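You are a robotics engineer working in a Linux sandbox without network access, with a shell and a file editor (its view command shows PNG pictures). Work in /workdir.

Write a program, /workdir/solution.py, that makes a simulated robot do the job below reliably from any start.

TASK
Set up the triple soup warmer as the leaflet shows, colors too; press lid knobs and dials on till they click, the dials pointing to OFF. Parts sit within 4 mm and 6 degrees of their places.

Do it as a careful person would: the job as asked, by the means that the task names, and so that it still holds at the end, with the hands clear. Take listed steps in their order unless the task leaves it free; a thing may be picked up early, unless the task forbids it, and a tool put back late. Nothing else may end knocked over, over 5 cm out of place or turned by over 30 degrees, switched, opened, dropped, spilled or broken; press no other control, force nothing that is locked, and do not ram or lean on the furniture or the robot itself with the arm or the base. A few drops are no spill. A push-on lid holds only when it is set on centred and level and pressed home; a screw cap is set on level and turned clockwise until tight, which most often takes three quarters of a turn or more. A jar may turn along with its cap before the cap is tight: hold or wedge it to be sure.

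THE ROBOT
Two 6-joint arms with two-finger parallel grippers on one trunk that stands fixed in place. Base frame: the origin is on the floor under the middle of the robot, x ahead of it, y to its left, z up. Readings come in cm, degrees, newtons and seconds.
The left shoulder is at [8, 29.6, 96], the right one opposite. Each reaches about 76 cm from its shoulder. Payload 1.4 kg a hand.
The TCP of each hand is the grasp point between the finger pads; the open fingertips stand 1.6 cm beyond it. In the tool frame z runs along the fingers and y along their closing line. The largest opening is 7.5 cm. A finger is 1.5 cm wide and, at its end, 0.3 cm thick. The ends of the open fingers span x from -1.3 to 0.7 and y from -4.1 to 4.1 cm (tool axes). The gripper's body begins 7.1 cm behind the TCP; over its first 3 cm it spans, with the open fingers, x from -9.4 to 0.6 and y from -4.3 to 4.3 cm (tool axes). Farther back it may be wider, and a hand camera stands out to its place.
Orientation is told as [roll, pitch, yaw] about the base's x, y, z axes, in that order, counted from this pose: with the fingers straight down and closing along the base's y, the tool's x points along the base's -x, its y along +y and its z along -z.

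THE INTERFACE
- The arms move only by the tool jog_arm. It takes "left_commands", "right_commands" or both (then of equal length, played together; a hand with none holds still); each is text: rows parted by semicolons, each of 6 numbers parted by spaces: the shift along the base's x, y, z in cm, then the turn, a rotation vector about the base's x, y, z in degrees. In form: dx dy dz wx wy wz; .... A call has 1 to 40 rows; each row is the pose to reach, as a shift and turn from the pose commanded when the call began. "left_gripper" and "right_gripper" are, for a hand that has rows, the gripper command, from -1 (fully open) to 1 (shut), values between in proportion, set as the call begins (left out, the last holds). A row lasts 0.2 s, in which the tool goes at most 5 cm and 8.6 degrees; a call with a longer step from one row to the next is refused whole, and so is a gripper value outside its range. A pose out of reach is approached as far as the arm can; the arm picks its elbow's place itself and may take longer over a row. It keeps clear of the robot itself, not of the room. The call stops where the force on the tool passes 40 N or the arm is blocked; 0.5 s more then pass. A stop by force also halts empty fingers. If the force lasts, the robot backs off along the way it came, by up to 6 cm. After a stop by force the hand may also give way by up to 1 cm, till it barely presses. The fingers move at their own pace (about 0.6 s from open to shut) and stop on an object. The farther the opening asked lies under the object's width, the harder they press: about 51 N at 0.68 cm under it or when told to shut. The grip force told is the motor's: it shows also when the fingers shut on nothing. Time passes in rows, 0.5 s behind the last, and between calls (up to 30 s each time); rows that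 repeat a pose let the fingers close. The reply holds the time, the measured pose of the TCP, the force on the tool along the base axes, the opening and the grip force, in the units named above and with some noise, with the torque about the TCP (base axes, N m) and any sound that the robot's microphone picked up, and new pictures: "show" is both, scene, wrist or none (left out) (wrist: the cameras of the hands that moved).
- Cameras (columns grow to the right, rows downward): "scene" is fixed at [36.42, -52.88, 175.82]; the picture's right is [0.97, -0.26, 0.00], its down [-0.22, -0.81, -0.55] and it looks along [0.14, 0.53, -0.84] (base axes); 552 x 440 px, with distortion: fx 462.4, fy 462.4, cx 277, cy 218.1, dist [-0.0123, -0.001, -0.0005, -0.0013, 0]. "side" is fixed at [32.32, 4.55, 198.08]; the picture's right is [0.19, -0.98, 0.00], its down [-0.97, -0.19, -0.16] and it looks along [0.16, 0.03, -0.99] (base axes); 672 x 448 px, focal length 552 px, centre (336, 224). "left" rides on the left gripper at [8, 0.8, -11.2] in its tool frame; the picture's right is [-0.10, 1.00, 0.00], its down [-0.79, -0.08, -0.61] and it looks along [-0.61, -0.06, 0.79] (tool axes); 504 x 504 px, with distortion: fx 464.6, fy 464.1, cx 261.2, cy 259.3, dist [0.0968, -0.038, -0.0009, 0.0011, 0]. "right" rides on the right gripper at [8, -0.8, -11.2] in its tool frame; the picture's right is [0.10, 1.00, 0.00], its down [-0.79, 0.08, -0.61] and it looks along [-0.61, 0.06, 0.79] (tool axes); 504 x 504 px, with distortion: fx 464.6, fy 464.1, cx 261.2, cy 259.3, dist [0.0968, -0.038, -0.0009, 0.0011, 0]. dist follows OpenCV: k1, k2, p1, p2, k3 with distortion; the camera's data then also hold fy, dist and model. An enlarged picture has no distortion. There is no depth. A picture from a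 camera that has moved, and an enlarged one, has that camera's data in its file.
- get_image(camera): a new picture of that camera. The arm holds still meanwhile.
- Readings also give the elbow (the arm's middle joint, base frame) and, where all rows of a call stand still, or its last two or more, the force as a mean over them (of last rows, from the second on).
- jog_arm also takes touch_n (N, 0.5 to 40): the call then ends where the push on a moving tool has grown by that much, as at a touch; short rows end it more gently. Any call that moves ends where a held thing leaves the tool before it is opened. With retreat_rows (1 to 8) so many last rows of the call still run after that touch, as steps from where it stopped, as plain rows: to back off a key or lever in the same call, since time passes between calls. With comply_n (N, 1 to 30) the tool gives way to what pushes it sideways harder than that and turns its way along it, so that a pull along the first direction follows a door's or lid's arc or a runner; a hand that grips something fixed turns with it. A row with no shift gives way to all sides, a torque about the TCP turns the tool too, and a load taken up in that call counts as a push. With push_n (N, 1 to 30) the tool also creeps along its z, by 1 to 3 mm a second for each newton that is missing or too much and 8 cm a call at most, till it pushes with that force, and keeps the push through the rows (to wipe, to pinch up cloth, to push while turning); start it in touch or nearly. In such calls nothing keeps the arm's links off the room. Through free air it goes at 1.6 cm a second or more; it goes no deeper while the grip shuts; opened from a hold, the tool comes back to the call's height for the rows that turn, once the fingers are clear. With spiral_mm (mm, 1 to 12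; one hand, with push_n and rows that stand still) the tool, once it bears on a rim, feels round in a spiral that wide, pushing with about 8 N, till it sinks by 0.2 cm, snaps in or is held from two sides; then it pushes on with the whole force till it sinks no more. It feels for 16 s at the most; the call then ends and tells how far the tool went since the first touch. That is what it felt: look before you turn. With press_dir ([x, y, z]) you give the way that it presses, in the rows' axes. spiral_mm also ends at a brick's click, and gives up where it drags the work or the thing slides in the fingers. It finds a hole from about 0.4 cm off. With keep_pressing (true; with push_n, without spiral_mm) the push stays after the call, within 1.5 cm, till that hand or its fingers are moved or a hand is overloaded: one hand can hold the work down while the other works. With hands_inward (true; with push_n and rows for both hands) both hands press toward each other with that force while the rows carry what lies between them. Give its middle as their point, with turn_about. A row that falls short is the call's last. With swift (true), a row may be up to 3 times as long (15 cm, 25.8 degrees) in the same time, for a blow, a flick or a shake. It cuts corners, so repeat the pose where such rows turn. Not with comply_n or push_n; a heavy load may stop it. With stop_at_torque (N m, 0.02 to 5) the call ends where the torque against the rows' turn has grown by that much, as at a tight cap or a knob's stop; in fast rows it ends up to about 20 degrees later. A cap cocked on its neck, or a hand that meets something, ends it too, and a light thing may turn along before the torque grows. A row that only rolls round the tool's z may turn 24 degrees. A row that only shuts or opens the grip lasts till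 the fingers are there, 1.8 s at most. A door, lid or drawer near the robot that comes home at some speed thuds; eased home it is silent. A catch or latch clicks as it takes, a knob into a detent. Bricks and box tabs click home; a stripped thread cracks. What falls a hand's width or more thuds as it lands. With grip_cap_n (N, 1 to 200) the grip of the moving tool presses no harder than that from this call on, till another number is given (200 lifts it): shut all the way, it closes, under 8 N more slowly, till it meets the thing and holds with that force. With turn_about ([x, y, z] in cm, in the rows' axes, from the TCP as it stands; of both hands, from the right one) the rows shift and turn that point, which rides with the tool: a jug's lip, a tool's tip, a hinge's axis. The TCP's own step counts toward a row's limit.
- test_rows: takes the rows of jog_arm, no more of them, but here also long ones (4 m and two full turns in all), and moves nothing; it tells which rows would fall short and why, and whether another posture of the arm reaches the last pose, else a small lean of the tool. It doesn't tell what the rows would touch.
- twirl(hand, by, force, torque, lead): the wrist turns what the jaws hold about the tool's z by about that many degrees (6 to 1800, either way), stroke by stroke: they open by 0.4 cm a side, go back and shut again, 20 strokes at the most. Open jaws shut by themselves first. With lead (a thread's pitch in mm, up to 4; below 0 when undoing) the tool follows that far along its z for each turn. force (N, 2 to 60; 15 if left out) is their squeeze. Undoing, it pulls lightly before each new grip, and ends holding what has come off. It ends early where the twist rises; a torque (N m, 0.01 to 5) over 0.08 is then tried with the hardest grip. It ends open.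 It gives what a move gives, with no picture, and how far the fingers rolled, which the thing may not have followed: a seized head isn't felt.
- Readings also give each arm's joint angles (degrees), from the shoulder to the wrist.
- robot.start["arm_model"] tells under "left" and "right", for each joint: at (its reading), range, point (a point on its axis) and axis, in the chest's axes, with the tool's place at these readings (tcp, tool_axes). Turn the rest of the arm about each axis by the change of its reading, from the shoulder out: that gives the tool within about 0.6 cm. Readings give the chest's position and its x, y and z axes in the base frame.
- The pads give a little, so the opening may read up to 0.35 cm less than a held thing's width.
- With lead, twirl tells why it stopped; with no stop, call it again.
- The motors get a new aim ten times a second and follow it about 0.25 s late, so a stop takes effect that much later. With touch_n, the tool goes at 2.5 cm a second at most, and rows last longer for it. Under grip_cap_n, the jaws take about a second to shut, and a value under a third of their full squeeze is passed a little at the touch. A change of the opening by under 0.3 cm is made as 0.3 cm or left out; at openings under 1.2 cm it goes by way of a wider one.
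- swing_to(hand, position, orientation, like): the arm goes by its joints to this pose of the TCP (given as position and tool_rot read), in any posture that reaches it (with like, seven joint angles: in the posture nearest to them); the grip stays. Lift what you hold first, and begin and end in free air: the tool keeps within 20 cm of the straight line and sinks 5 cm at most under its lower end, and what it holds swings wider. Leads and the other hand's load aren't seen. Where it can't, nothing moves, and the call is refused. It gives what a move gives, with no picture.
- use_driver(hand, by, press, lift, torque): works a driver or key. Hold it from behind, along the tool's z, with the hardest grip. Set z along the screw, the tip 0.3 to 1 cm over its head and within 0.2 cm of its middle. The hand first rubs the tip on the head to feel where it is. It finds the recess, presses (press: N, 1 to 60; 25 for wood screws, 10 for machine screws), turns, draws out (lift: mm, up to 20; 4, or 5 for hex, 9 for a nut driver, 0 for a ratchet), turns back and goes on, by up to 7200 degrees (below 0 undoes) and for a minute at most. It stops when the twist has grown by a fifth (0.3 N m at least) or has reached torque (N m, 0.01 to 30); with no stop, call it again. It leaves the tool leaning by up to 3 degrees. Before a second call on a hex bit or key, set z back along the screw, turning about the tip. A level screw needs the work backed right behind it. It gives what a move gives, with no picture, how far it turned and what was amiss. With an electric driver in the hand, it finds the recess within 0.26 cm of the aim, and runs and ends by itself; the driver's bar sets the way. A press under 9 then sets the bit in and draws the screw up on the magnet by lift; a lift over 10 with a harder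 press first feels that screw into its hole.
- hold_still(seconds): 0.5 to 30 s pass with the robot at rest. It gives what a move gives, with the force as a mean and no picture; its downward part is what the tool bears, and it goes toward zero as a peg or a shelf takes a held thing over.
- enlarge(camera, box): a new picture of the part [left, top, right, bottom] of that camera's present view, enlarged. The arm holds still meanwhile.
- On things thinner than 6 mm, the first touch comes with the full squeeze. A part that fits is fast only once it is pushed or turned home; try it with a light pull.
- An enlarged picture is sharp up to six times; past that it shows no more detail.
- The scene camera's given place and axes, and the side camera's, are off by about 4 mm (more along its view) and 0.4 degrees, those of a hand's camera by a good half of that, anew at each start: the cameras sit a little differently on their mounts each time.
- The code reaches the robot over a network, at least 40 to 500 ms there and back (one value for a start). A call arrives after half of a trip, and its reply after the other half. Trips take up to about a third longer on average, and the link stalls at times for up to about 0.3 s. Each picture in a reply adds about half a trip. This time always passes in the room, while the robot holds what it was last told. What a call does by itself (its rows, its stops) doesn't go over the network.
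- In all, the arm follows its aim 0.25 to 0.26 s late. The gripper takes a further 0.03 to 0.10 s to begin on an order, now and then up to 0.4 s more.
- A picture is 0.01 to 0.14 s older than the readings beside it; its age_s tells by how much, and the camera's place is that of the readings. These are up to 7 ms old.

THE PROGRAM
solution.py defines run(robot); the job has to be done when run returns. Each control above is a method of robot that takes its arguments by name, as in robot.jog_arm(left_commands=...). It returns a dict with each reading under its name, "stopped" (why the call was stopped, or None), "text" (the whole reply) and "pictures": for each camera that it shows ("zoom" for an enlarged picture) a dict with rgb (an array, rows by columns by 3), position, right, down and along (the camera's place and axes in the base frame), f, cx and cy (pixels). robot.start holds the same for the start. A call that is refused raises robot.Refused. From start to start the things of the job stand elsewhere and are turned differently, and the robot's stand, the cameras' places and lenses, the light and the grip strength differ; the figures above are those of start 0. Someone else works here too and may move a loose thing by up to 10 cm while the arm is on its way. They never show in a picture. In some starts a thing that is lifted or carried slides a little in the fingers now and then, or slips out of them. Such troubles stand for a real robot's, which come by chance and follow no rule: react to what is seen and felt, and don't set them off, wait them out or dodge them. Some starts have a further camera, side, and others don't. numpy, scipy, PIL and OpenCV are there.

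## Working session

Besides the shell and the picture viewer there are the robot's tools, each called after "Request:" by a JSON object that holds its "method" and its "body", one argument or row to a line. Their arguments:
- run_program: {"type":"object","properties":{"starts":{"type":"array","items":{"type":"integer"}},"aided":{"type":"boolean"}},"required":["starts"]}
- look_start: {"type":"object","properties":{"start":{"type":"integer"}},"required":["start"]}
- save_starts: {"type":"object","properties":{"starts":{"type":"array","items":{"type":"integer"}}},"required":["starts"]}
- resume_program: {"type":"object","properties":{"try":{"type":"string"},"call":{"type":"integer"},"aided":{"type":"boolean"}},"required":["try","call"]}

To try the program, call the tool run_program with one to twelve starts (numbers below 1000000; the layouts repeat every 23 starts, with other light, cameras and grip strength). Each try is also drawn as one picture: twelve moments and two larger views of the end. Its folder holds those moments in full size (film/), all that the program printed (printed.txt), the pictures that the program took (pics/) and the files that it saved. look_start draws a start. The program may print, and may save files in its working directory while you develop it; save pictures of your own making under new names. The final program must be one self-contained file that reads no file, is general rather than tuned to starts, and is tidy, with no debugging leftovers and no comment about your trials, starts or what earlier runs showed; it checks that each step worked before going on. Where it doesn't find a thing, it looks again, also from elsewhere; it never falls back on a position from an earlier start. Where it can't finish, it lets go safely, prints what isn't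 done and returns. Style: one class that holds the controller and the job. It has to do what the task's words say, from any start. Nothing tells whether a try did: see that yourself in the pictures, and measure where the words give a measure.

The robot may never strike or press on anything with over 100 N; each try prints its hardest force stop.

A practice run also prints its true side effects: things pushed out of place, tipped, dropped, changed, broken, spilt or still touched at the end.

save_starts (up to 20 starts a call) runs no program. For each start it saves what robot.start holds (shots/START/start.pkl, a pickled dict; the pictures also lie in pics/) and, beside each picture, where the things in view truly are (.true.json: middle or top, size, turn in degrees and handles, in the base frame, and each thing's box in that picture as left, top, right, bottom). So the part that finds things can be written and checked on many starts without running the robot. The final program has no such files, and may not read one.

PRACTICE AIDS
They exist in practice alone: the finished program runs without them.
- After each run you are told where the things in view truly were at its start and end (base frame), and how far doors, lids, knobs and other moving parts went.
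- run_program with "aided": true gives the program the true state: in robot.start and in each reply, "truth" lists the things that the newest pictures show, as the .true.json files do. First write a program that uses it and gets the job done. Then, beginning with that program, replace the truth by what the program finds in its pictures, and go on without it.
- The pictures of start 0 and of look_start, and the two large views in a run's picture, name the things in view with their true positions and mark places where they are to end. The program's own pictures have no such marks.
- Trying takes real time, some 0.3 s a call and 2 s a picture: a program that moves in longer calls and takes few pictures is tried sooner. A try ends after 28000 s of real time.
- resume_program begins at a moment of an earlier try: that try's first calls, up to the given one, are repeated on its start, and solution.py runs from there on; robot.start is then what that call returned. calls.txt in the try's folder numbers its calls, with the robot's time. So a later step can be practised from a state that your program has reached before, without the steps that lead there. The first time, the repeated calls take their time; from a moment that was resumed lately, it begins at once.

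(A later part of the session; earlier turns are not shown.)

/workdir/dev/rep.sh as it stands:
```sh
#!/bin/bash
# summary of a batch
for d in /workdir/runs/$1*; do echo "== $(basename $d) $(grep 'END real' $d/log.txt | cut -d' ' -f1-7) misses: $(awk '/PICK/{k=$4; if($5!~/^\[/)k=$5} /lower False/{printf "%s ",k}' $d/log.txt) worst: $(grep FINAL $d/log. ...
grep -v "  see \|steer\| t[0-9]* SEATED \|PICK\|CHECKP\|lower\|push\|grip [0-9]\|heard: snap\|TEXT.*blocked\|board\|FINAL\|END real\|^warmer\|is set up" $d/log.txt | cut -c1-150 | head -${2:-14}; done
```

Request:
{"method": "run_program", "body": {
  "starts": [72,73,74,75,76,77,78,79,80,81,82,83]
}}

```text
start 72: the program ran to its end; ended at 368 s after 216 calls; force stops 0; side effects: none; picture: runs/028_start72/film.png
truly, at the start (base frame, cm): warmer base middle [64.5, 19.5, 77.6], turned -90.0 degrees; small cream crock middle [63.7, 50.6, 78.4], turned -100.0 degrees; small crock lid middle [63.7, -13.2, 76.8], turned -90.0 degrees; lid rest middle [47.1, 35.2, 78.9], turned -94.0 degrees; potato soup marker middle [44.8, 0.3, 76.7], turned -94.0 degrees; small red crock middle [51.9, 66.5, 78.4], turned -100.0 degrees; small crock lid middle [49.3, -26.8, 76.8], turned -90.0 degrees; lid rest middle [46.6, 28.3, 78.9], turned -94.0 degrees; chili soup marker middle [45.7, 14.3, 76.7], turned -94.0 degrees; small green crock middle [66.1, 64.0, 78.4], turned -100.0 degrees; small crock lid middle [63.7, -26.8, 76.8], turned -90.0 degrees; lid rest middle [46.2, 21.3, 78.9], turned -94.0 degrees; pea soup marker middle [45.2, 7.3, 76.7], turned -94.0 degrees; steel spoon cup middle [49.5, 53.2, 78.8], turned -100.0 degrees; black lid knob middle [52.0, -9.0, 76.0], turned -90.0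 degrees; white heat dial middle [46.0, -9.0, 75.7], turned -65.0 degrees
truly, at the end (base frame, cm): warmer base middle [64.5, 19.5, 77.6], turned -90.0 degrees; small cream crock middle [63.7, 50.6, 78.4], turned -100.0 degrees; small crock lid middle [63.7, -13.2, 76.8], turned -90.0 degrees; lid rest middle [47.1, 35.2, 78.9], turned -94.0 degrees; potato soup marker middle [55.3, 36.1, 79.5], turned -90.0 degrees; small red crock middle [51.9, 66.5, 78.4], turned -100.0 degrees; small crock lid middle [51.6, -27.7, 76.8], turned -91.0 degrees; lid rest middle [46.6, 28.3, 78.9], turned -94.0 degrees; chili soup marker middle [55.4, 22.6, 79.5], turned -90.0 degrees; small green crock middle [66.1, 64.0, 78.4], turned -100.0 degrees; small crock lid middle [63.7, -26.8, 76.8], turned -90.0 degrees; lid rest middle [46.2, 21.3, 78.9], turned -94.0 degrees; pea soup marker middle [55.3, 9.2, 79.5], turned -90.0 degrees; steel spoon cup middle [49.5, 53.2, 78.8], turned -100.0 degrees; black lid knob middle [52.0, -9.0, 76.0], turned -90.0 degrees; white heat dial middle [55.5, 16.0, 78.5], turned -89.0 degrees
["the warmer isn't where it was", 'Not done: the left rest, the middle rest, the right rest, the cup, the left croc']

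start 73: the program ran to its end; ended at 461 s after 243 calls; force stops 0; side effects: none; picture: runs/028_start73/film.png
truly, at the start (base frame, cm): warmer base middle [64.8, 17.8, 77.6], turned -88.0 degrees; small cream crock middle [69.9, 52.7, 78.4], turned -77.0 degrees; small crock lid middle [63.7, -13.2, 76.8], turned -90.0 degrees; lid rest middle [44.9, 33.9, 78.9], turned -90.0 degrees; potato soup marker middle [44.9, -1.1, 76.7], turned -90.0 degrees; small red crock middle [52.8, 62.7, 78.4], turned -77.0 degrees; small crock lid middle [49.3, -26.8, 76.8], turned -90.0 degrees; lid rest middle [44.9, 26.9, 78.9], turned -90.0 degrees; chili soup marker middle [44.9, 12.9, 76.7], turned -90.0 degrees; small green crock middle [66.8, 65.9, 78.4], turned -77.0 degrees; small crock lid middle [63.7, -26.8, 76.8], turned -90.0 degrees; lid rest middle [44.9, 19.9, 78.9], turned -90.0 degrees; pea soup marker middle [44.9, 5.9, 76.7], turned -90.0 degrees; steel spoon cup middle [55.8, 49.5, 78.8], turned -77.0 degrees; black lid knob middle [52.0, -9.0, 76.0], turned -90.0 degrees; white heat dial middle [46.0, -9.0, 75.7], turned -65.0 degrees
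truly, at the end (base frame, cm): warmer base middle [64.8, 17.8, 77.6], turned -88.0 degrees; small cream crock middle [64.6, 31.2, 79.2], turned -99.0 degrees; small crock lid middle [63.7, -13.2, 76.8], turned -90.0 degrees; lid rest middle [44.9, 33.9, 78.9], turned -90.0 degrees; potato soup marker middle [44.9, -1.1, 76.7], turned -90.0 degrees; small red crock middle [65.1, 17.9, 79.2], turned -114.0 degrees; small crock lid middle [49.3, -26.8, 76.8], turned -90.0 degrees; lid rest middle [44.9, 26.9, 78.9], turned -90.0 degrees; chili soup marker middle [44.9, 12.9, 76.7], turned -90.0 degrees; small green crock middle [65.4, 4.2, 79.2], turned -122.0 degrees; small crock lid middle [63.7, -26.8, 76.8], turned -90.0 degrees; lid rest middle [44.9, 19.9, 78.9], turned -90.0 degrees; pea soup marker middle [44.9, 5.9, 76.7], turned -90.0 degrees; steel spoon cup middle [74.4, 11.3, 80.5], turned -112.0 degrees; black lid knob middle [52.0, -9.0, 76.0], turned -90.0 degrees; white heat dial middle [55.3, 27.6, 78.5], turned -87.0 degrees
["the warmer isn't where it was", 'Not done: the left marker, the middle marker, the right marker, the left rest, t']

start 74: the program ran to its end; ended at 632 s after 346 calls; force stops 0; side effects: none; picture: runs/028_start74/film.png
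truly, at the start (base frame, cm): warmer base middle [64.3, 18.0, 77.6], turned -90.0 degrees; small cream crock middle [64.1, 53.2, 78.4], turned -82.0 degrees; small crock lid middle [63.5, -13.1, 76.8], turned -92.0 degrees; lid rest middle [44.9, 34.9, 78.9], turned -90.0 degrees; potato soup marker middle [44.7, -0.1, 76.7], turned -90.0 degrees; small red crock middle [47.9, 64.5, 78.4], turned -82.0 degrees; small crock lid middle [48.6, -26.1, 76.8], turned -92.0 degrees; lid rest middle [44.8, 27.9, 78.9], turned -90.0 degrees; chili soup marker middle [44.8, 13.9, 76.7], turned -90.0 degrees; small green crock middle [62.1, 66.6, 78.4], turned -82.0 degrees; small crock lid middle [63.0, -26.6, 76.8], turned -92.0 degrees; lid rest middle [44.8, 20.9, 78.9], turned -90.0 degrees; pea soup marker middle [44.7, 6.9, 76.7], turned -90.0 degrees; steel spoon cup middle [49.9, 51.1, 78.8], turned -82.0 degrees; black lid knob middle [52.0, -8.4, 76.0], turned -92.0 degrees; white heat dial middle [46.0, -8.2, 75.7], turned -67.0 degrees
truly, at the end (base frame, cm): warmer base middle [64.3, 18.0, 77.6], turned -90.0 degrees; small cream crock middle [64.5, 31.4, 79.2], turned -110.0 degrees; small crock lid middle [64.6, 17.8, 84.1], turned -66.0 degrees; lid rest middle [44.9, 34.9, 78.9], turned -90.0 degrees; potato soup marker middle [44.7, -0.1, 76.7], turned -90.0 degrees; small red crock middle [64.5, 17.9, 79.2], turned -136.0 degrees; small crock lid middle [64.6, 31.4, 84.1], turned -46.0 degrees; lid rest middle [44.8, 27.9, 78.9], turned -90.0 degrees; chili soup marker middle [44.8, 13.9, 76.7], turned -90.0 degrees; small green crock middle [64.4, 4.5, 79.2], turned -135.0 degrees; small crock lid middle [64.5, 4.5, 84.1], turned -95.0 degrees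; lid rest middle [44.8, 20.9, 78.9], turned -90.0 degrees; pea soup marker middle [44.7, 6.9, 76.7], turned -90.0 degrees; steel spoon cup middle [49.9, 51.1, 78.8], turned -82.0 degrees; black lid knob middle [64.6, 31.4, 86.2], turned -54.0 degrees; white heat dial middle [46.0, -8.2, 75.7], turned -67.0 degrees
['the grip on the lid failed', 'Not done: the left dial, the middle dial, the right dial, the left marker, the m']

start 75: the program ran to its end; ended at 426 s after 214 calls; force stops 0; side effects: none; picture: runs/028_start75/film.png
truly, at the start (base frame, cm): warmer base middle [64.8, 17.6, 77.6], turned -91.0 degrees; small cream crock middle [64.9, 53.9, 78.4], turned -80.0 degrees; small crock lid middle [63.7, -13.2, 76.8], turned -90.0 degrees; lid rest middle [44.4, 36.9, 78.9], turned -85.0 degrees; potato soup marker middle [47.2, 2.0, 76.7], turned -85.0 degrees; small red crock middle [48.3, 64.7, 78.4], turned -80.0 degrees; small crock lid middle [49.3, -26.8, 76.8], turned -90.0 degrees; lid rest middle [45.0, 29.9, 78.9], turned -85.0 degrees; chili soup marker middle [46.1, 16.0, 76.7], turned -85.0 degrees; small green crock middle [62.5, 67.3, 78.4], turned -80.0 degrees; small crock lid middle [63.7, -26.8, 76.8], turned -90.0 degrees; lid rest middle [45.5, 22.9, 78.9], turned -85.0 degrees; pea soup marker middle [46.7, 9.0, 76.7], turned -85.0 degrees; steel spoon cup middle [50.8, 51.3, 78.8], turned -80.0 degrees; black lid knob middle [52.0, -9.0, 76.0], turned -90.0 degrees; white heat dial middle [46.0, -9.0, 75.7], turned -65.0 degrees
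truly, at the end (base frame, cm): warmer base middle [64.8, 17.6, 77.6], turned -91.0 degrees; small cream crock middle [64.9, 53.9, 78.4], turned -80.0 degrees; small crock lid middle [63.7, -13.2, 76.8], turned -90.0 degrees; lid rest middle [44.4, 36.8, 78.9], turned -85.0 degrees; potato soup marker middle [55.8, 34.4, 79.5], turned -91.0 degrees; small red crock middle [48.3, 64.7, 78.4], turned -80.0 degrees; small crock lid middle [49.3, -26.8, 76.8], turned -90.0 degrees; lid rest middle [45.0, 29.9, 78.9], turned -85.0 degrees; chili soup marker middle [55.7, 20.9, 79.5], turned -91.0 degrees; small green crock middle [62.5, 67.3, 78.4], turned -80.0 degrees; small crock lid middle [63.7, -26.8, 76.8], turned -90.0 degrees; lid rest middle [45.5, 22.9, 78.9], turned -85.0 degrees; pea soup marker middle [55.5, 7.5, 79.5], turned -91.0 degrees; steel spoon cup middle [50.8, 51.3, 78.8], turned -80.0 degrees; black lid knob middle [52.0, -9.0, 76.0], turned -90.0 degrees; white heat dial middle [55.8, 27.8, 78.5], turned -90.0 degrees
["the dial isn't where it was", "the dial isn't where it was", 'Not done: the left rest, the middle rest, the right rest, the cup, the left croc']

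start 76: the program ran to its end; ended at 438 s after 220 calls; force stops 0; side effects: none; picture: runs/028_start76/film.png
truly, at the start (base frame, cm): warmer base middle [64.8, 18.8, 77.6], turned -92.0 degrees; small cream crock middle [66.1, 55.1, 78.4], turned -79.0 degrees; small crock lid middle [63.7, -13.2, 76.8], turned -90.0 degrees; lid rest middle [44.8, 37.4, 78.9], turned -90.0 degrees; potato soup marker middle [44.7, 2.4, 76.7], turned -90.0 degrees; small red crock middle [49.4, 65.8, 78.4], turned -79.0 degrees; small crock lid middle [49.3, -26.8, 76.8], turned -90.0 degrees; lid rest middle [44.8, 30.4, 78.9], turned -90.0 degrees; chili soup marker middle [44.7, 16.4, 76.7], turned -90.0 degrees; small green crock middle [63.5, 68.4, 78.4], turned -79.0 degrees; small crock lid middle [63.7, -26.8, 76.8], turned -90.0 degrees; lid rest middle [44.8, 23.4, 78.9], turned -90.0 degrees; pea soup marker middle [44.7, 9.4, 76.7], turned -90.0 degrees; steel spoon cup middle [51.9, 52.4, 78.8], turned -79.0 degrees; black lid knob middle [52.0, -9.0, 76.0], turned -90.0 degrees; white heat dial middle [46.0, -9.0, 75.7], turned -65.0 degrees
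truly, at the end (base frame, cm): warmer base middle [64.8, 18.8, 77.6], turned -92.0 degrees; small cream crock middle [66.1, 55.1, 78.4], turned -79.0 degrees; small crock lid middle [63.7, -13.2, 76.8], turned -90.0 degrees; lid rest middle [44.8, 37.4, 78.9], turned -90.0 degrees; potato soup marker middle [56.3, 35.8, 79.5], turned -92.0 degrees; small red crock middle [49.4, 65.8, 78.4], turned -79.0 degrees; small crock lid middle [49.3, -26.8, 76.8], turned -90.0 degrees; lid rest middle [44.8, 30.4, 78.9], turned -90.0 degrees; chili soup marker middle [55.7, 22.3, 79.5], turned -92.0 degrees; small green crock middle [63.5, 68.4, 78.4], turned -79.0 degrees; small crock lid middle [63.7, -26.8, 76.8], turned -90.0 degrees; lid rest middle [44.7, 23.4, 78.9], turned -90.0 degrees; pea soup marker middle [46.7, 9.5, 75.7], turned -95.0 degrees; steel spoon cup middle [51.9, 52.4, 78.8], turned -79.0 degrees; black lid knob middle [52.0, -9.0, 76.0], turned -90.0 degrees; white heat dial middle [56.1, 29.2, 78.5], turned -91.0 degrees
['no hand can take the green marker to its place', 'no hand can take the green marker to its place', 'Not done: the right marker, the left rest, the middle rest, the right rest, the ']

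start 77: the program ran to its end; ended at 1205 s after 242 calls; force stops 0; side effects: none; picture: runs/028_start77/film.png
truly, at the start (base frame, cm): warmer base middle [64.7, 17.3, 77.6], turned -89.0 degrees; small cream crock middle [66.2, 52.7, 78.4], turned -82.0 degrees; small crock lid middle [63.7, -13.2, 76.8], turned -90.0 degrees; lid rest middle [46.1, 36.3, 78.9], turned -90.0 degrees; potato soup marker middle [45.9, 1.3, 76.7], turned -90.0 degrees; small red crock middle [50.1, 64.3, 78.4], turned -82.0 degrees; small crock lid middle [49.3, -26.8, 76.8], turned -90.0 degrees; lid rest middle [46.1, 29.3, 78.9], turned -90.0 degrees; chili soup marker middle [46.0, 15.3, 76.7], turned -90.0 degrees; small green crock middle [64.4, 66.2, 78.4], turned -82.0 degrees; small crock lid middle [63.7, -26.8, 76.8], turned -90.0 degrees; lid rest middle [46.0, 22.3, 78.9], turned -90.0 degrees; pea soup marker middle [45.9, 8.3, 76.7], turned -90.0 degrees; steel spoon cup middle [51.9, 50.9, 78.8], turned -82.0 degrees; black lid knob middle [52.0, -9.0, 76.0], turned -90.0 degrees; white heat dial middle [46.0, -9.0, 75.7], turned -65.0 degrees
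truly, at the end (base frame, cm): warmer base middle [64.7, 17.3, 77.6], turned -89.0 degrees; small cream crock middle [66.2, 52.7, 78.4], turned -82.0 degrees; small crock lid middle [63.7, -13.2, 76.8], turned -90.0 degrees; lid rest middle [50.5, 29.2, 76.4], turned 88.0 degrees; potato soup marker middle [45.9, 1.3, 76.7], turned -90.0 degrees; small red crock middle [50.1, 64.3, 78.4], turned -82.0 degrees; small crock lid middle [49.3, -26.8, 76.8], turned -90.0 degrees; lid rest middle [46.1, 29.3, 78.9], turned -90.0 degrees; chili soup marker middle [46.0, 15.3, 76.7], turned -90.0 degrees; small green crock middle [64.4, 66.2, 78.4], turned -82.0 degrees; small crock lid middle [63.7, -26.8, 76.8], turned -90.0 degrees; lid rest middle [46.0, 22.3, 78.9], turned -90.0 degrees; pea soup marker middle [45.9, 8.3, 76.7], turned -90.0 degrees; steel spoon cup middle [51.9, 50.9, 78.8], turned -82.0 degrees; black lid knob middle [52.0, -9.0, 76.0], turned -90.0 degrees; white heat dial middle [46.9, -11.9, 75.7], turned -65.0 degrees
["the dial isn't where it was", 'no hand can take the dial to its place', "the dial isn't where it was", "I can't find the rest", 'Traceback (most recent call last):']

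start 78: the program ran to its end; ended at 501 s after 205 calls; force stops 0; side effects: none; picture: runs/028_start78/film.png
truly, at the start (base frame, cm): warmer base middle [64.8, 18.9, 77.6], turned -87.0 degrees; small cream crock middle [65.3, 50.2, 78.4], turned -93.0 degrees; small crock lid middle [63.7, -13.2, 76.8], turned -90.0 degrees; lid rest middle [46.1, 34.2, 78.9], turned -90.0 degrees; potato soup marker middle [45.8, -0.8, 76.7], turned -90.0 degrees; small red crock middle [51.7, 64.6, 78.4], turned -93.0 degrees; small crock lid middle [49.3, -26.8, 76.8], turned -90.0 degrees; lid rest middle [46.0, 27.2, 78.9], turned -90.0 degrees; chili soup marker middle [45.9, 13.2, 76.7], turned -90.0 degrees; small green crock middle [66.1, 63.7, 78.4], turned -93.0 degrees; small crock lid middle [63.7, -26.8, 76.8], turned -90.0 degrees; lid rest middle [46.0, 20.2, 78.9], turned -90.0 degrees; pea soup marker middle [45.9, 6.2, 76.7], turned -90.0 degrees; steel spoon cup middle [50.9, 51.0, 78.8], turned -93.0 degrees; black lid knob middle [52.0, -9.0, 76.0], turned -90.0 degrees; white heat dial middle [46.0, -9.0, 75.7], turned -65.0 degrees
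truly, at the end (base frame, cm): warmer base middle [64.8, 18.9, 77.6], turned -87.0 degrees; small cream crock middle [65.3, 50.2, 78.4], turned -94.0 degrees; small crock lid middle [63.7, -13.2, 76.8], turned -90.0 degrees; lid rest middle [46.1, 34.2, 78.9], turned -90.0 degrees; potato soup marker middle [45.8, -0.8, 76.7], turned -90.0 degrees; small red crock middle [51.7, 64.6, 78.4], turned -93.0 degrees; small crock lid middle [49.3, -26.8, 76.8], turned -90.0 degrees; lid rest middle [46.0, 27.2, 78.9], turned -90.0 degrees; chili soup marker middle [45.9, 13.2, 76.7], turned -90.0 degrees; small green crock middle [66.1, 63.7, 78.4], turned -93.0 degrees; small crock lid middle [63.7, -26.8, 76.8], turned -90.0 degrees; lid rest middle [46.0, 20.2, 78.9], turned -90.0 degrees; pea soup marker middle [45.9, 6.2, 76.7], turned -90.0 degrees; steel spoon cup middle [54.3, 58.1, 76.9], turned -85.0 degrees; black lid knob middle [52.0, -9.0, 76.0], turned -90.0 degrees; white heat dial middle [55.8, 15.1, 78.5], turned -87.0 degrees
['no hand can take the cup to its place', 'no hand can take the cup to its place', 'Not done: the left marker, the middle marker, the right marker, the left rest, t']

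start 79: the program ran to its end; ended at 616 s after 299 calls; force stops 0; side effects: none; picture: runs/028_start79/film.png
truly, at the start (base frame, cm): warmer base middle [64.3, 18.0, 77.6], turned -90.0 degrees; small cream crock middle [62.6, 52.8, 78.4], turned -92.0 degrees; small crock lid middle [65.5, -13.4, 76.8], turned -92.0 degrees; lid rest middle [46.6, 35.8, 78.9], turned -89.0 degrees; potato soup marker middle [47.1, 0.8, 76.7], turned -89.0 degrees; small red crock middle [48.8, 67.0, 78.4], turned -92.0 degrees; small crock lid middle [50.5, -26.4, 76.8], turned -92.0 degrees; lid rest middle [46.7, 28.8, 78.9], turned -89.0 degrees; chili soup marker middle [46.9, 14.8, 76.7], turned -89.0 degrees; small green crock middle [63.2, 66.4, 78.4], turned -92.0 degrees; small crock lid middle [64.9, -27.0, 76.8], turned -92.0 degrees; lid rest middle [46.8, 21.8, 78.9], turned -89.0 degrees; pea soup marker middle [47.0, 7.8, 76.7], turned -89.0 degrees; steel spoon cup middle [48.2, 53.4, 78.8], turned -92.0 degrees; black lid knob middle [54.0, -8.7, 76.0], turned -92.0 degrees; white heat dial middle [48.0, -8.5, 75.7], turned -67.0 degrees
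truly, at the end (base frame, cm): warmer base middle [64.3, 18.0, 77.6], turned -90.0 degrees; small cream crock middle [64.8, 31.5, 79.2], turned -101.0 degrees; small crock lid middle [64.8, 31.5, 84.1], turned -53.0 degrees; lid rest middle [46.6, 35.8, 78.9], turned -89.0 degrees; potato soup marker middle [47.1, 0.8, 76.7], turned -89.0 degrees; small red crock middle [64.4, 17.9, 79.2], turned -157.0 degrees; small crock lid middle [64.5, 17.9, 84.1], turned -73.0 degrees; lid rest middle [46.7, 28.8, 78.9], turned -89.0 degrees; chili soup marker middle [46.9, 14.8, 76.7], turned -89.0 degrees; small green crock middle [64.7, 4.3, 79.2], turned -156.0 degrees; small crock lid middle [64.7, 4.4, 84.1], turned -92.0 degrees; lid rest middle [46.8, 21.8, 78.9], turned -89.0 degrees; pea soup marker middle [47.0, 7.8, 76.7], turned -89.0 degrees; steel spoon cup middle [48.3, 53.4, 78.8], turned -92.0 degrees; black lid knob middle [64.8, 31.5, 86.2], turned -59.0 degrees; white heat dial middle [48.0, -8.5, 75.7], turned -67.0 degrees
['Not done: the left dial, the middle dial, the right dial, the left marker, the m']

start 80: the program ran to its end; ended at 582 s after 307 calls; force stops 0; side effects: none; picture: runs/028_start80/film.png
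truly, at the start (base frame, cm): warmer base middle [64.3, 18.0, 77.6], turned -90.0 degrees; small cream crock middle [65.5, 49.6, 78.4], turned -98.0 degrees; small crock lid middle [63.7, -13.2, 76.8], turned -90.0 degrees; lid rest middle [44.9, 35.2, 78.9], turned -88.0 degrees; potato soup marker middle [46.3, 0.2, 76.7], turned -88.0 degrees; small red crock middle [53.0, 65.0, 78.4], turned -98.0 degrees; small crock lid middle [49.3, -26.8, 76.8], turned -90.0 degrees; lid rest middle [45.2, 28.2, 78.9], turned -88.0 degrees; chili soup marker middle [45.8, 14.2, 76.7], turned -88.0 degrees; small green crock middle [67.3, 63.1, 78.4], turned -98.0 degrees; small crock lid middle [63.7, -26.8, 76.8], turned -90.0 degrees; lid rest middle [45.5, 21.2, 78.9], turned -88.0 degrees; pea soup marker middle [46.1, 7.2, 76.7], turned -88.0 degrees; steel spoon cup middle [51.2, 51.5, 78.8], turned -98.0 degrees; black lid knob middle [52.0, -9.0, 76.0], turned -90.0 degrees; white heat dial middle [46.0, -9.0, 75.7], turned -65.0 degrees
truly, at the end (base frame, cm): warmer base middle [64.3, 18.0, 77.6], turned -90.0 degrees; small cream crock middle [64.6, 31.3, 79.2], turned -110.0 degrees; small crock lid middle [64.5, 18.0, 84.1], turned -59.0 degrees; lid rest middle [44.9, 35.2, 78.9], turned -88.0 degrees; potato soup marker middle [46.3, 0.2, 76.7], turned -88.0 degrees; small red crock middle [64.4, 17.9, 79.2], turned -152.0 degrees; small crock lid middle [64.6, 31.3, 84.1], turned -50.0 degrees; lid rest middle [45.2, 28.2, 78.9], turned -88.0 degrees; chili soup marker middle [45.8, 14.2, 76.7], turned -88.0 degrees; small green crock middle [64.7, 4.5, 79.2], turned -133.0 degrees; small crock lid middle [64.6, 4.4, 84.1], turned -46.0 degrees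; lid rest middle [45.5, 21.2, 78.9], turned -88.0 degrees; pea soup marker middle [46.1, 7.2, 76.7], turned -88.0 degrees; steel spoon cup middle [51.2, 51.5, 78.8], turned -98.0 degrees; black lid knob middle [64.6, 31.3, 86.2], turned -50.0 degrees; white heat dial middle [46.0, -9.0, 75.7], turned -65.0 degrees
['Not done: the left dial, the middle dial, the right dial, the left marker, the m']

start 81: the program ran to its end; ended at 557 s after 288 calls; force stops 0; side effects: none; picture: runs/028_start81/film.png
truly, at the start (base frame, cm): warmer base middle [64.5, 18.1, 77.6], turned -93.0 degrees; small cream crock middle [62.0, 53.6, 78.4], turned -93.0 degrees; small crock lid middle [63.7, -13.2, 76.8], turned -90.0 degrees; lid rest middle [45.0, 35.4, 78.9], turned -88.0 degrees; potato soup marker middle [46.0, 0.4, 76.7], turned -88.0 degrees; small red crock middle [48.4, 67.9, 78.4], turned -93.0 degrees; small crock lid middle [49.3, -26.8, 76.8], turned -90.0 degrees; lid rest middle [45.2, 28.4, 78.9], turned -88.0 degrees; chili soup marker middle [45.6, 14.4, 76.7], turned -88.0 degrees; small green crock middle [62.7, 67.2, 78.4], turned -93.0 degrees; small crock lid middle [63.7, -26.8, 76.8], turned -90.0 degrees; lid rest middle [45.4, 21.4, 78.9], turned -88.0 degrees; pea soup marker middle [45.8, 7.4, 76.7], turned -88.0 degrees; steel spoon cup middle [47.7, 54.3, 78.8], turned -93.0 degrees; black lid knob middle [52.0, -9.0, 76.0], turned -90.0 degrees; white heat dial middle [46.0, -9.0, 75.7], turned -65.0 degrees
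truly, at the end (base frame, cm): warmer base middle [64.5, 18.1, 77.6], turned -93.0 degrees; small cream crock middle [65.6, 31.8, 79.2], turned -119.0 degrees; small crock lid middle [64.8, 18.1, 84.1], turned -61.0 degrees; lid rest middle [45.0, 35.4, 78.9], turned -88.0 degrees; potato soup marker middle [46.0, 0.4, 76.7], turned -88.0 degrees; small red crock middle [64.7, 18.1, 79.2], turned -145.0 degrees; small crock lid middle [65.6, 31.7, 84.1], turned -41.0 degrees; lid rest middle [45.2, 28.4, 78.9], turned -88.0 degrees; chili soup marker middle [45.6, 14.4, 76.7], turned -88.0 degrees; small green crock middle [64.3, 4.6, 79.2], turned -129.0 degrees; small crock lid middle [64.2, 4.6, 84.1], turned -77.0 degrees; lid rest middle [45.4, 21.4, 78.9], turned -88.0 degrees; pea soup marker middle [45.8, 7.4, 76.7], turned -88.0 degrees; steel spoon cup middle [47.7, 54.3, 78.8], turned -93.0 degrees; black lid knob middle [65.6, 31.7, 86.2], turned -51.0 degrees; white heat dial middle [46.0, -9.0, 75.7], turned -65.0 degrees
['Not done: the left dial, the middle dial, the right dial, the left marker, the m']

start 82: the program ran to its end; ended at 690 s after 337 calls; force stops 0; side effects: none; picture: runs/028_start82/film.png
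truly, at the start (base frame, cm): warmer base middle [64.3, 18.0, 77.6], turned -90.0 degrees; small cream crock middle [63.7, 54.3, 78.4], turned -81.0 degrees; small crock lid middle [64.1, -13.1, 76.8], turned -92.0 degrees; lid rest middle [46.7, 35.5, 78.9], turned -93.0 degrees; potato soup marker middle [45.0, 0.6, 76.7], turned -93.0 degrees; small red crock middle [47.4, 65.6, 78.4], turned -81.0 degrees; small crock lid middle [49.2, -26.2, 76.8], turned -92.0 degrees; lid rest middle [46.4, 28.5, 78.9], turned -93.0 degrees; chili soup marker middle [45.7, 14.5, 76.7], turned -93.0 degrees; small green crock middle [61.7, 67.7, 78.4], turned -81.0 degrees; small crock lid middle [63.6, -26.7, 76.8], turned -92.0 degrees; lid rest middle [46.0, 21.5, 78.9], turned -93.0 degrees; pea soup marker middle [45.3, 7.5, 76.7], turned -93.0 degrees; steel spoon cup middle [49.4, 52.1, 78.8], turned -81.0 degrees; black lid knob middle [52.5, -8.5, 76.0], turned -92.0 degrees; white heat dial middle [46.6, -8.3, 75.7], turned -67.0 degrees
truly, at the end (base frame, cm): warmer base middle [64.3, 18.0, 77.6], turned -90.0 degrees; small cream crock middle [64.7, 31.3, 79.2], turned -98.0 degrees; small crock lid middle [64.8, 31.4, 84.1], turned -33.0 degrees; lid rest middle [46.7, 35.5, 78.9], turned -93.0 degrees; potato soup marker middle [45.0, 0.6, 76.7], turned -93.0 degrees; small red crock middle [64.5, 18.2, 79.2], turned -130.0 degrees; small crock lid middle [64.6, 18.1, 84.1], turned -47.0 degrees; lid rest middle [46.4, 28.5, 78.9], turned -93.0 degrees; chili soup marker middle [45.7, 14.5, 76.7], turned -93.0 degrees; small green crock middle [64.6, 4.4, 79.2], turned -126.0 degrees; small crock lid middle [64.7, 4.4, 84.1], turned -92.0 degrees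; lid rest middle [46.0, 21.5, 78.9], turned -93.0 degrees; pea soup marker middle [45.3, 7.5, 76.7], turned -93.0 degrees; steel spoon cup middle [49.4, 52.1, 78.8], turned -81.0 degrees; black lid knob middle [64.8, 31.4, 86.2], turned 32.0 degrees; white heat dial middle [46.6, -8.3, 75.7], turned -67.0 degrees
['Not done: the left dial, the middle dial, the right dial, the left marker, the m']

start 83: the program ran to its end; ended at 399 s after 213 calls; force stops 0; side effects: none; picture: runs/028_start83/film.png
truly, at the start (base frame, cm): warmer base middle [64.3, 18.0, 77.6], turned -90.0 degrees; small cream crock middle [65.4, 50.6, 78.4], turned -91.0 degrees; small crock lid middle [63.7, -13.2, 76.8], turned -90.0 degrees; lid rest middle [44.7, 34.2, 78.9], turned -88.0 degrees; potato soup marker middle [45.9, -0.8, 76.7], turned -88.0 degrees; small red crock middle [51.3, 64.5, 78.4], turned -91.0 degrees; small crock lid middle [49.3, -26.8, 76.8], turned -90.0 degrees; lid rest middle [45.0, 27.2, 78.9], turned -88.0 degrees; chili soup marker middle [45.5, 13.2, 76.7], turned -88.0 degrees; small green crock middle [65.7, 64.2, 78.4], turned -91.0 degrees; small crock lid middle [63.7, -26.8, 76.8], turned -90.0 degrees; lid rest middle [45.2, 20.2, 78.9], turned -88.0 degrees; pea soup marker middle [45.7, 6.2, 76.7], turned -88.0 degrees; steel spoon cup middle [51.0, 50.9, 78.8], turned -91.0 degrees; black lid knob middle [52.0, -9.0, 76.0], turned -90.0 degrees; white heat dial middle [46.0, -9.0, 75.7], turned -65.0 degrees
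truly, at the end (base frame, cm): warmer base middle [64.3, 18.0, 77.6], turned -90.0 degrees; small cream crock middle [65.4, 50.6, 78.4], turned -91.0 degrees; small crock lid middle [63.7, -13.2, 76.8], turned -90.0 degrees; lid rest middle [44.7, 34.2, 78.9], turned -88.0 degrees; potato soup marker middle [55.1, 34.6, 79.5], turned -90.0 degrees; small red crock middle [51.3, 64.5, 78.4], turned -91.0 degrees; small crock lid middle [49.3, -26.8, 76.8], turned -90.0 degrees; lid rest middle [44.9, 27.2, 78.9], turned -88.0 degrees; chili soup marker middle [55.1, 21.2, 79.5], turned -90.0 degrees; small green crock middle [65.7, 64.2, 78.4], turned -91.0 degrees; small crock lid middle [63.7, -26.8, 76.8], turned -90.0 degrees; lid rest middle [45.2, 20.2, 78.9], turned -88.0 degrees; pea soup marker middle [55.1, 7.7, 79.5], turned -90.0 degrees; steel spoon cup middle [51.0, 50.9, 78.8], turned -91.0 degrees; black lid knob middle [52.0, -9.0, 76.0], turned -90.0 degrees; white heat dial middle [55.2, 14.6, 78.5], turned -90.0 degrees
['Not done: the left rest, the middle rest, the right rest, the cup, the left croc']
```

```bash
cd /workdir; dev/rep.sh 028 26 | grep -v "^Not done"
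```

```text
== 028_start72 216 t356 END real 674 cpu 89 misses:  worst: marker red 0.09
85 t178 SHOVED [62.95 23.09 74.00 | -0.0 -0.0 -1.8]
the warmer isn't where it was
102 t206 MISHAP in carry_out
115 t228 REVIEW
120 t234 CONFIRM False [64.32 23.30 74.10 | -0.3 0.1 -0.3] lean 0
199 t349 REVIEW
204 t356 CONFIRM True [64.56 20.18 74.04 | -0.1 -0.0 0.6] lean 0
== 028_start73 243 t448 END real 841 cpu 103 misses:  worst: crock green 0.18
87 t182 SHOVED [66.98 14.02 74.00 | -0.0 -0.0 -3.5]
the warmer isn't where it was
105 t220 MISHAP in carry_out
120 t248 REVIEW
125 t256 CONFIRM False [67.00 14.02 73.99 | -0.0 -0.0 -3.5] lean 0
226 t440 REVIEW
231 t448 CONFIRM True [64.90 17.80 73.99 | -0.1 -0.1 2.1] lean 0
== 028_start74 346 t620 END real 1182 cpu 148 misses: lid  worst: lid red 0.21
81 t149 SHOVED [65.42 18.99 74.00 | -0.0 -0.0 0.3]
117 t211 NOT SEATED lid [-0.46 0.21 0.24 | 3.2 -3.2 48.4]
the grip on the lid failed
149 t285 MISHAP in carry_out
150 t286 REVIEW
155 t291 CONFIRM True [65.25 18.41 73.99 | -0.1 -0.1 0.5] lean 0
329 t612 REVIEW
334 t620 CONFIRM True [64.68 17.89 74.04 | -0.1 0.1 -0.1] lean 0
== 028_start75 214 t416 END real 694 cpu 119 misses:  worst: marker green 0.07
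28 t61 DROPPING dial 8 32 [45.21 -13.38 83.94 | 0.2 0.5 -40.3]
dropped on purpose
29 t62 MISHAP in carry_out
33 t70 LOCATE dial True [ 47.   -10.52  75.  ] 2 [45.17 -12.96 74.66 | 17.1 -1.2 1.5]
35 t70 CONFIRM True [45.17 -13.01 74.45 | 14.2 -0.9 1.1] lean 14
35 t70 NOT SEATED dial [-9.42 -41.06 -3.14 | 14.2 -0.8 2.1]
35 t70 NOT SEATED dial [-9.42 -27.56 -3.14 | 14.2 -0.8 2.1]
35 t70 NOT SEATED dial [-9.42 -14.06 -3.14 | 14.2 -0.8 2.1]
35 t70 REVIEW
39 t70 CONFIRM True [64.32 17.60 73.98 | -0.1 -0.1 -0.9] lean 0
the dial isn't where it was
41 t96 MISHAP in carry_out
42 t99 REVIEW
47 t107 CONFIRM True [64.29 17.64 73.99 | -0.0 -0.1 -0.9] lean 0
the dial isn't where it was
52 t125 MISHAP in carry_out
56 t132 LOCATE dial True [ 44.88 -13.39  75.  ] 2 [44.91 -13.63 74.84 | -0.9 0.5 0.2]
58 t132 CONFIRM True [44.90 -13.63 74.88 | -0.7 0.6 -39.9] lean 1
58 t132 NOT SEATED dial [-9.48 -41.64 -2.66 | -0.7 0.6 -39.0]
58 t132 NOT SEATED dial [-9.48 -28.14 -2.66 | -0.7 0.6 -39.0]
58 t132 NOT SEATED dial [-9.48 -14.64 -2.66 | -0.7 0.6 -39.0]
58 t132 REVIEW
62 t132 CONFIRM True [64.27 17.60 73.99 | -0.0 -0.1 -0.9] lean 0
197 t410 REVIEW
202 t416 CONFIRM True [64.21 17.62 73.99 | -0.0 -0.1 -0.8] lean 0
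== 028_start76 220 t345 END real 739 cpu 316 misses:  worst: marker red 0.07
89 t203 DROPPING green marker 3 16 [44.66 10.03 79.71 | 0.4 -0.2 0.2]
dropped on purpose
90 t204 MISHAP in carry_out
96 t211 LOCATE green marker True [45.23  9.81 75.  ] 4 [48.45 9.72 74.97 | -99.8 7.6 145.9]
100 t211 CONFIRM True [48.45 9.72 75.00 | -99.8 7.3 145.8] lean 69
100 t211 NOT SEATED green marker [-6.81 -26.84 -2.59 | -100.7 5.7 147.1]
100 t211 NOT SEATED green marker [-6.81 -13.34 -2.59 | -100.7 5.7 147.1]
100 t211 NOT SEATED green marker [-6.81 0.16 -2.59 | -100.7 5.7 147.1]
100 t211 REVIEW
104 t211 CONFIRM True [65.09 19.33 73.99 | -0.0 -0.0 -1.8] lean 0
no hand can take the green marker to its place
155 t337 MISHAP in advance
160 t345 LOCATE green marker True [48.47  9.7  75.  ] 4 [44.67 9.95 75.40 | 2.5 95.1 -4.9]
164 t345 CONFIRM True [44.66 9.96 75.38 | 2.7 94.9 -5.2] lean 95
164 t345 NOT SEATED green marker [-10.57 0.37 -2.20 | 1.2 94.9 -3.8]
164 t345 REVIEW
168 t345 CONFIRM True [65.05 19.24 73.98 | -0.1 -0.0 -1.8] lean 0
no hand can take the green marker to its place
180 t345 MISHAP in advance
184 t345 LOCATE green marker True [44.68  9.96 75.  ] 4 [44.84 9.94 76.35 | 3.5 111.2 -5.6]
188 t345 CONFIRM True [44.84 9.93 76.35 | 3.7 111.1 -5.5] lean 111
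188 t345 NOT SEATED green marker [-10.36 0.41 -1.23 | 1.9 111.1 -4.2]
188 t345 REVIEW
192 t345 CONFIRM True [65.01 19.17 73.99 | -0.1 -0.0 -1.8] lean 0
204 t345 REVIEW
208 t345 CONFIRM True [65.02 19.17 73.99 | -0.0 -0.1 -1.8] lean 0
== 028_start77 242 t1205 END real 1343 cpu 2518 misses:  worst: dial green 0.02
the dial isn't where it was
43 t96 MISHAP in carry_out
47 t106 LOCATE dial True [46.77 -8.7  75.  ] 2 [59.66 -4.47 75.38 | 68.8 71.1 -67.4]
51 t106 CONFIRM True [59.74 -4.46 75.27 | 69.4 70.7 -67.2] lean 91
51 t106 NOT SEATED dial [2.83 -18.72 -2.33 | 70.7 69.8 -68.5]
51 t106 NOT SEATED dial [2.83 -5.22 -2.33 | 70.7 69.8 -68.5]
51 t106 REVIEW
55 t106 CONFIRM True [65.63 17.85 74.00 | -0.0 -0.0 1.7] lean 0
no hand can take the dial to its place
84 t211 MISHAP in advance
89 t238 LOCATE dial True [59.8  -4.47 75.  ] 4 [48.14 -11.49 74.61 | 0.3 -11.8 -1.6]
91 t238 CONFIRM True [48.07 -11.50 74.56 | -2.1 -9.4 25.6] lean 10
91 t238 NOT SEATED dial [-9.06 -25.39 -3.04 | -2.2 -9.4 23.8]
91 t238 REVIEW
95 t238 CONFIRM True [65.62 17.85 74.00 | -0.0 0.0 1.8] lean 0
the dial isn't where it was
109 t289 MISHAP in carry_out
113 t296 LOCATE dial True [ 48.02 -11.5   75.  ] 2 [48.04 -11.50 74.68 | -0.1 -11.4 -1.0]
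115 t296 CONFIRM True [47.98 -11.49 74.62 | 0.1 -9.3 -0.9] lean 9
115 t296 NOT SEATED dial [-9.07 -25.39 -2.99 | -0.1 -9.3 -2.6]
115 t296 REVIEW
119 t296 CONFIRM True [65.55 17.85 73.99 | -0.0 0.0 1.8] lean 0
138 t353 DROPPING rest 9 25 [50.23 36.85 82.56 | -0.3 -0.2 -0.1]
dropped on purpose
139 t354 MISHAP in carry_out
144 t360 LOCATE rest False [56.28 36.56 75.  ] 3 [44.93 42.03 77.79 | 74.3 65.9 -74.3]
== 028_start78 205 t434 END real 777 cpu 572 misses:  worst: dial red 0.01
91 t190 DROPPING cup 16 40 [62.12 43.90 85.88 | 0.2 -0.0 -15.1]
dropped on purpose
92 t191 MISHAP in carry_out
98 t197 LOCATE cup False [68.07 37.7  75.  ] 4 [77.01 30.95 75.58 | 8.0 50.6 -16.8]
100 t232 LOCATE cup True [68.07 37.7  75.  ] 4 [77.88 49.79 78.52 | 44.6 101.1 -24.6]
104 t265 CONFIRM True [77.89 49.64 78.53 | 43.2 102.0 -24.8] lean 109
104 t265 NOT SEATED cup [4.36 37.00 2.03 | 45.4 101.3 -26.3]
104 t265 REVIEW
108 t265 CONFIRM True [65.75 18.90 73.99 | -0.0 0.0 2.3] lean 0
no hand can take the cup to its place
120 t265 MISHAP in advance
123 t265 LOCATE cup True [77.86 49.6  75.  ] 3 [80.61 39.97 75.58 | -6.3 57.5 14.7]
127 t265 CONFIRM False [80.63 39.97 75.57 | -6.4 57.1 14.6] lean 57
129 t327 LOCATE cup True [77.86 49.6  75.  ] 4 [84.87 33.87 75.82 | -74.6 52.8 89.0]
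134 t361 CONFIRM False [84.89 33.88 75.80 | -74.6 52.6 88.9] lean 80
138 t361 LOCATE cup True [72. 42. 75.] 4 [84.33 33.93 79.41 | 70.9 96.1 -48.5]
142 t361 CONFIRM False [84.29 33.93 79.48 | 68.3 98.4 -51.0] lean 113
144 t401 LOCATE cup True [72. 42. 75.] 4 [86.48 29.98 75.50 | -65.0 43.1 75.7]
149 t434 CONFIRM True [86.38 29.92 75.12 | -72.1 42.9 79.7] lean 76
149 t434 NOT SEATED cup [11.74 16.97 -1.38 | -70.8 44.1 77.9]
149 t434 REVIEW
153 t434 CONFIRM True [66.03 18.90 74.00 | -0.0 0.0 2.3] lean 0
no hand can take the cup to its place
165 t434 MISHAP in advance
169 t434 LOCATE cup True [86.35 29.92 75.  ] 4 [91.26 20.65 80.53 | 148.9 1.0 -82.5]
173 t434 CONFIRM True [91.45 20.97 80.27 | 148.8 6.6 -82.0] lean 122
== 028_start79 299 t603 END real 1119 cpu 194 misses:  worst: crock green 0.25
50 t99 DROPPING cream crock 17 22 [64.62 35.69 83.35 | -0.8 -0.1 -19.6]
dropped on purpose
51 t100 MISHAP in carry_out
57 t106 LOCATE cream crock True [66.49 31.91 75.  ] 4 [64.68 32.99 79.22 | 21.4 21.5 -93.7]
61 t106 CONFIRM True [64.67 32.97 79.24 | 21.4 21.6 -93.7] lean 27
61 t106 NOT SEATED cream crock [0.12 1.32 3.64 | 21.4 21.6 -93.7]
61 t106 NOT SEATED cream crock [0.12 28.32 3.64 | 21.4 21.6 -93.7]
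61 t106 REVIEW
65 t106 CONFIRM True [64.55 18.14 74.00 | 0.0 0.0 -0.0] lean 0
282 t595 REVIEW
287 t603 CONFIRM True [64.55 18.16 74.00 | -0.0 -0.1 -0.0] lean 0
== 028_start80 307 t571 END real 1014 cpu 191 misses:  worst: lid cream 0.22
90 t168 DROPPING lid 15 27 [66.12 -15.12 85.60 | 0.3 -1.0 5.5]
dropped on purpose
91 t169 MISHAP in carry_out
97 t176 LOCATE lid True [66.83 -7.34 75.  ] 4 [65.00 -14.18 76.85 | 5.8 29.4 -31.9]
100 t176 CONFIRM True [65.00 -14.18 76.85 | 5.8 29.4 -31.9] lean 30
100 t176 NOT SEATED lid [18.82 -41.45 -5.27 | -0.1 29.6 -9.2]
100 t176 NOT SEATED lid [29.26 -13.48 -5.20 | -10.3 27.9 29.8]
100 t176 NOT SEATED lid [15.05 -11.11 -5.22 | -7.0 28.8 16.8]
100 t176 REVIEW
104 t176 CONFIRM True [63.94 18.05 74.00 | -0.0 0.0 -0.3] lean 0
290 t562 REVIEW
295 t571 CONFIRM True [63.89 18.09 73.99 | -0.0 0.0 -0.2] lean 0
== 028_start81 288 t542 END real 1040 cpu 130 misses:  worst: crock cream 0.26
174 t347 DROPPING knob 9 40 [51.17 -8.89 89.54 | -0.1 -0.2 0.0]
    TEXT 175 heard: thud
dropped on purpose
175 t349 MISHAP in carry_out
179 t357 LOCATE knob True [51.62 -8.2  75.  ] 2 [51.06 -8.72 74.75 | -0.1 -0.7 0.0]
181 t357 CONFIRM True [51.07 -8.73 74.75 | -0.0 -0.8 -0.0] lean 1
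181 t357 NOT SEATED knob [-38.69 -18.35 -10.07 | -0.4 -0.6 -46.2]
181 t357 NOT SEATED knob [-23.66 -18.06 -10.18 | -0.3 -0.8 -27.6]
181 t357 NOT SEATED knob [-15.16 -10.07 -10.23 | -0.1 -0.9 -13.9]
181 t357 REVIEW
185 t357 CONFIRM True [63.76 18.18 74.00 | 0.0 -0.0 -2.5] lean 0
271 t534 REVIEW
276 t542 CONFIRM True [63.78 18.17 74.00 | -0.0 0.0 -2.5] lean 0
== 028_start82 337 t676 END real 1189 cpu 208 misses:  worst: crock red 0.24
106 t218 DROPPING lid 12 17 [45.22 -27.35 78.72 | 0.0 0.4 -1.8]
dropped on purpose
107 t220 MISHAP in carry_out
111 t225 LOCATE lid True [ 45.54 -27.35  75.  ] 2 [45.24 -27.33 74.81 | -0.1 -0.2 -0.1]
113 t225 CONFIRM True [45.24 -27.32 74.81 | -0.1 -0.1 0.1] lean 0
113 t225 NOT SEATED lid [-12.86 -60.55 -7.29 | -0.0 -0.0 7.0]
113 t225 NOT SEATED lid [15.30 -47.14 -7.30 | -0.0 -0.2 41.8]
113 t225 REVIEW
117 t225 CONFIRM True [65.29 17.87 73.99 | -0.0 -0.1 0.1] lean 0
202 t409 DROPPING knob 14 39 [55.25 -5.75 88.87 | -0.0 0.2 1.3]
dropped on purpose
203 t410 MISHAP in carry_out
209 t417 LOCATE knob True [58.42 -0.72 75.  ] 4 [55.85 -3.98 75.80 | 61.2 61.7 -69.8]
213 t417 CONFIRM True [55.98 -4.04 75.56 | 61.7 61.7 -68.8] lean 81
213 t417 NOT SEATED knob [-34.81 -10.92 -9.30 | 96.9 28.1 -112.5]
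213 t417 NOT SEATED knob [-22.15 -8.95 -9.41 | 90.0 37.2 -103.3]
213 t417 NOT SEATED knob [-9.30 -8.30 -9.39 | 61.2 62.3 -68.1]
213 t417 REVIEW
217 t417 CONFIRM True [65.32 17.80 73.98 | -0.1 -0.0 0.1] lean 0
320 t670 REVIEW
325 t676 CONFIRM True [65.35 17.81 74.00 | -0.1 -0.0 0.0] lean 0
== 028_start83 213 t391 END real 676 cpu 138 misses:  worst: marker cream 0.06
26 t54 DROPPING dial 7 39 [46.01 -13.78 84.47 | -0.4 -0.6 -40.1]
dropped on purpose
27 t55 MISHAP in carry_out
31 t63 LOCATE dial True [ 47.12 -12.44  75.  ] 2 [45.98 -13.87 74.85 | -0.4 0.6 73.6]
33 t63 CONFIRM True [45.98 -13.87 74.86 | -0.5 0.2 -39.9] lean 1
33 t63 NOT SEATED dial [-9.23 -41.97 -2.73 | -0.5 0.2 -39.9]
33 t63 NOT SEATED dial [-9.23 -28.47 -2.73 | -0.5 0.2 -39.9]
33 t63 NOT SEATED dial [-9.23 -14.97 -2.73 | -0.5 0.2 -39.9]
33 t63 REVIEW
37 t63 CONFIRM True [64.53 18.04 73.99 | 0.0 0.0 0.1] lean 0
113 t258 DROPPING cream marker 12 33 [49.50 5.67 82.22 | 0.7 1.1 2.4]
dropped on purpose
114 t260 MISHAP in carry_out
120 t266 LOCATE cream marker True [52.32 12.41 75.  ] 4 [49.66 5.88 74.01 | -0.1 -0.2 1.3]
124 t266 CONFIRM True [49.65 5.88 74.01 | 0.0 -0.0 1.3] lean 0
124 t266 NOT SEATED cream marker [-5.39 -28.78 -3.58 | 0.1 -0.0 1.2]
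124 t266 NOT SEATED cream marker [-5.39 -15.28 -3.58 | 0.1 -0.0 1.2]
124 t266 NOT SEATED cream marker [-5.39 -1.78 -3.58 | 0.1 -0.0 1.2]
124 t266 REVIEW
128 t266 CONFIRM True [64.52 18.01 74.00 | -0.0 0.0 0.1] lean 0
196 t386 REVIEW
201 t391 CONFIRM True [64.54 17.99 74.00 | -0.1 0.0 0.1] lean 0
```

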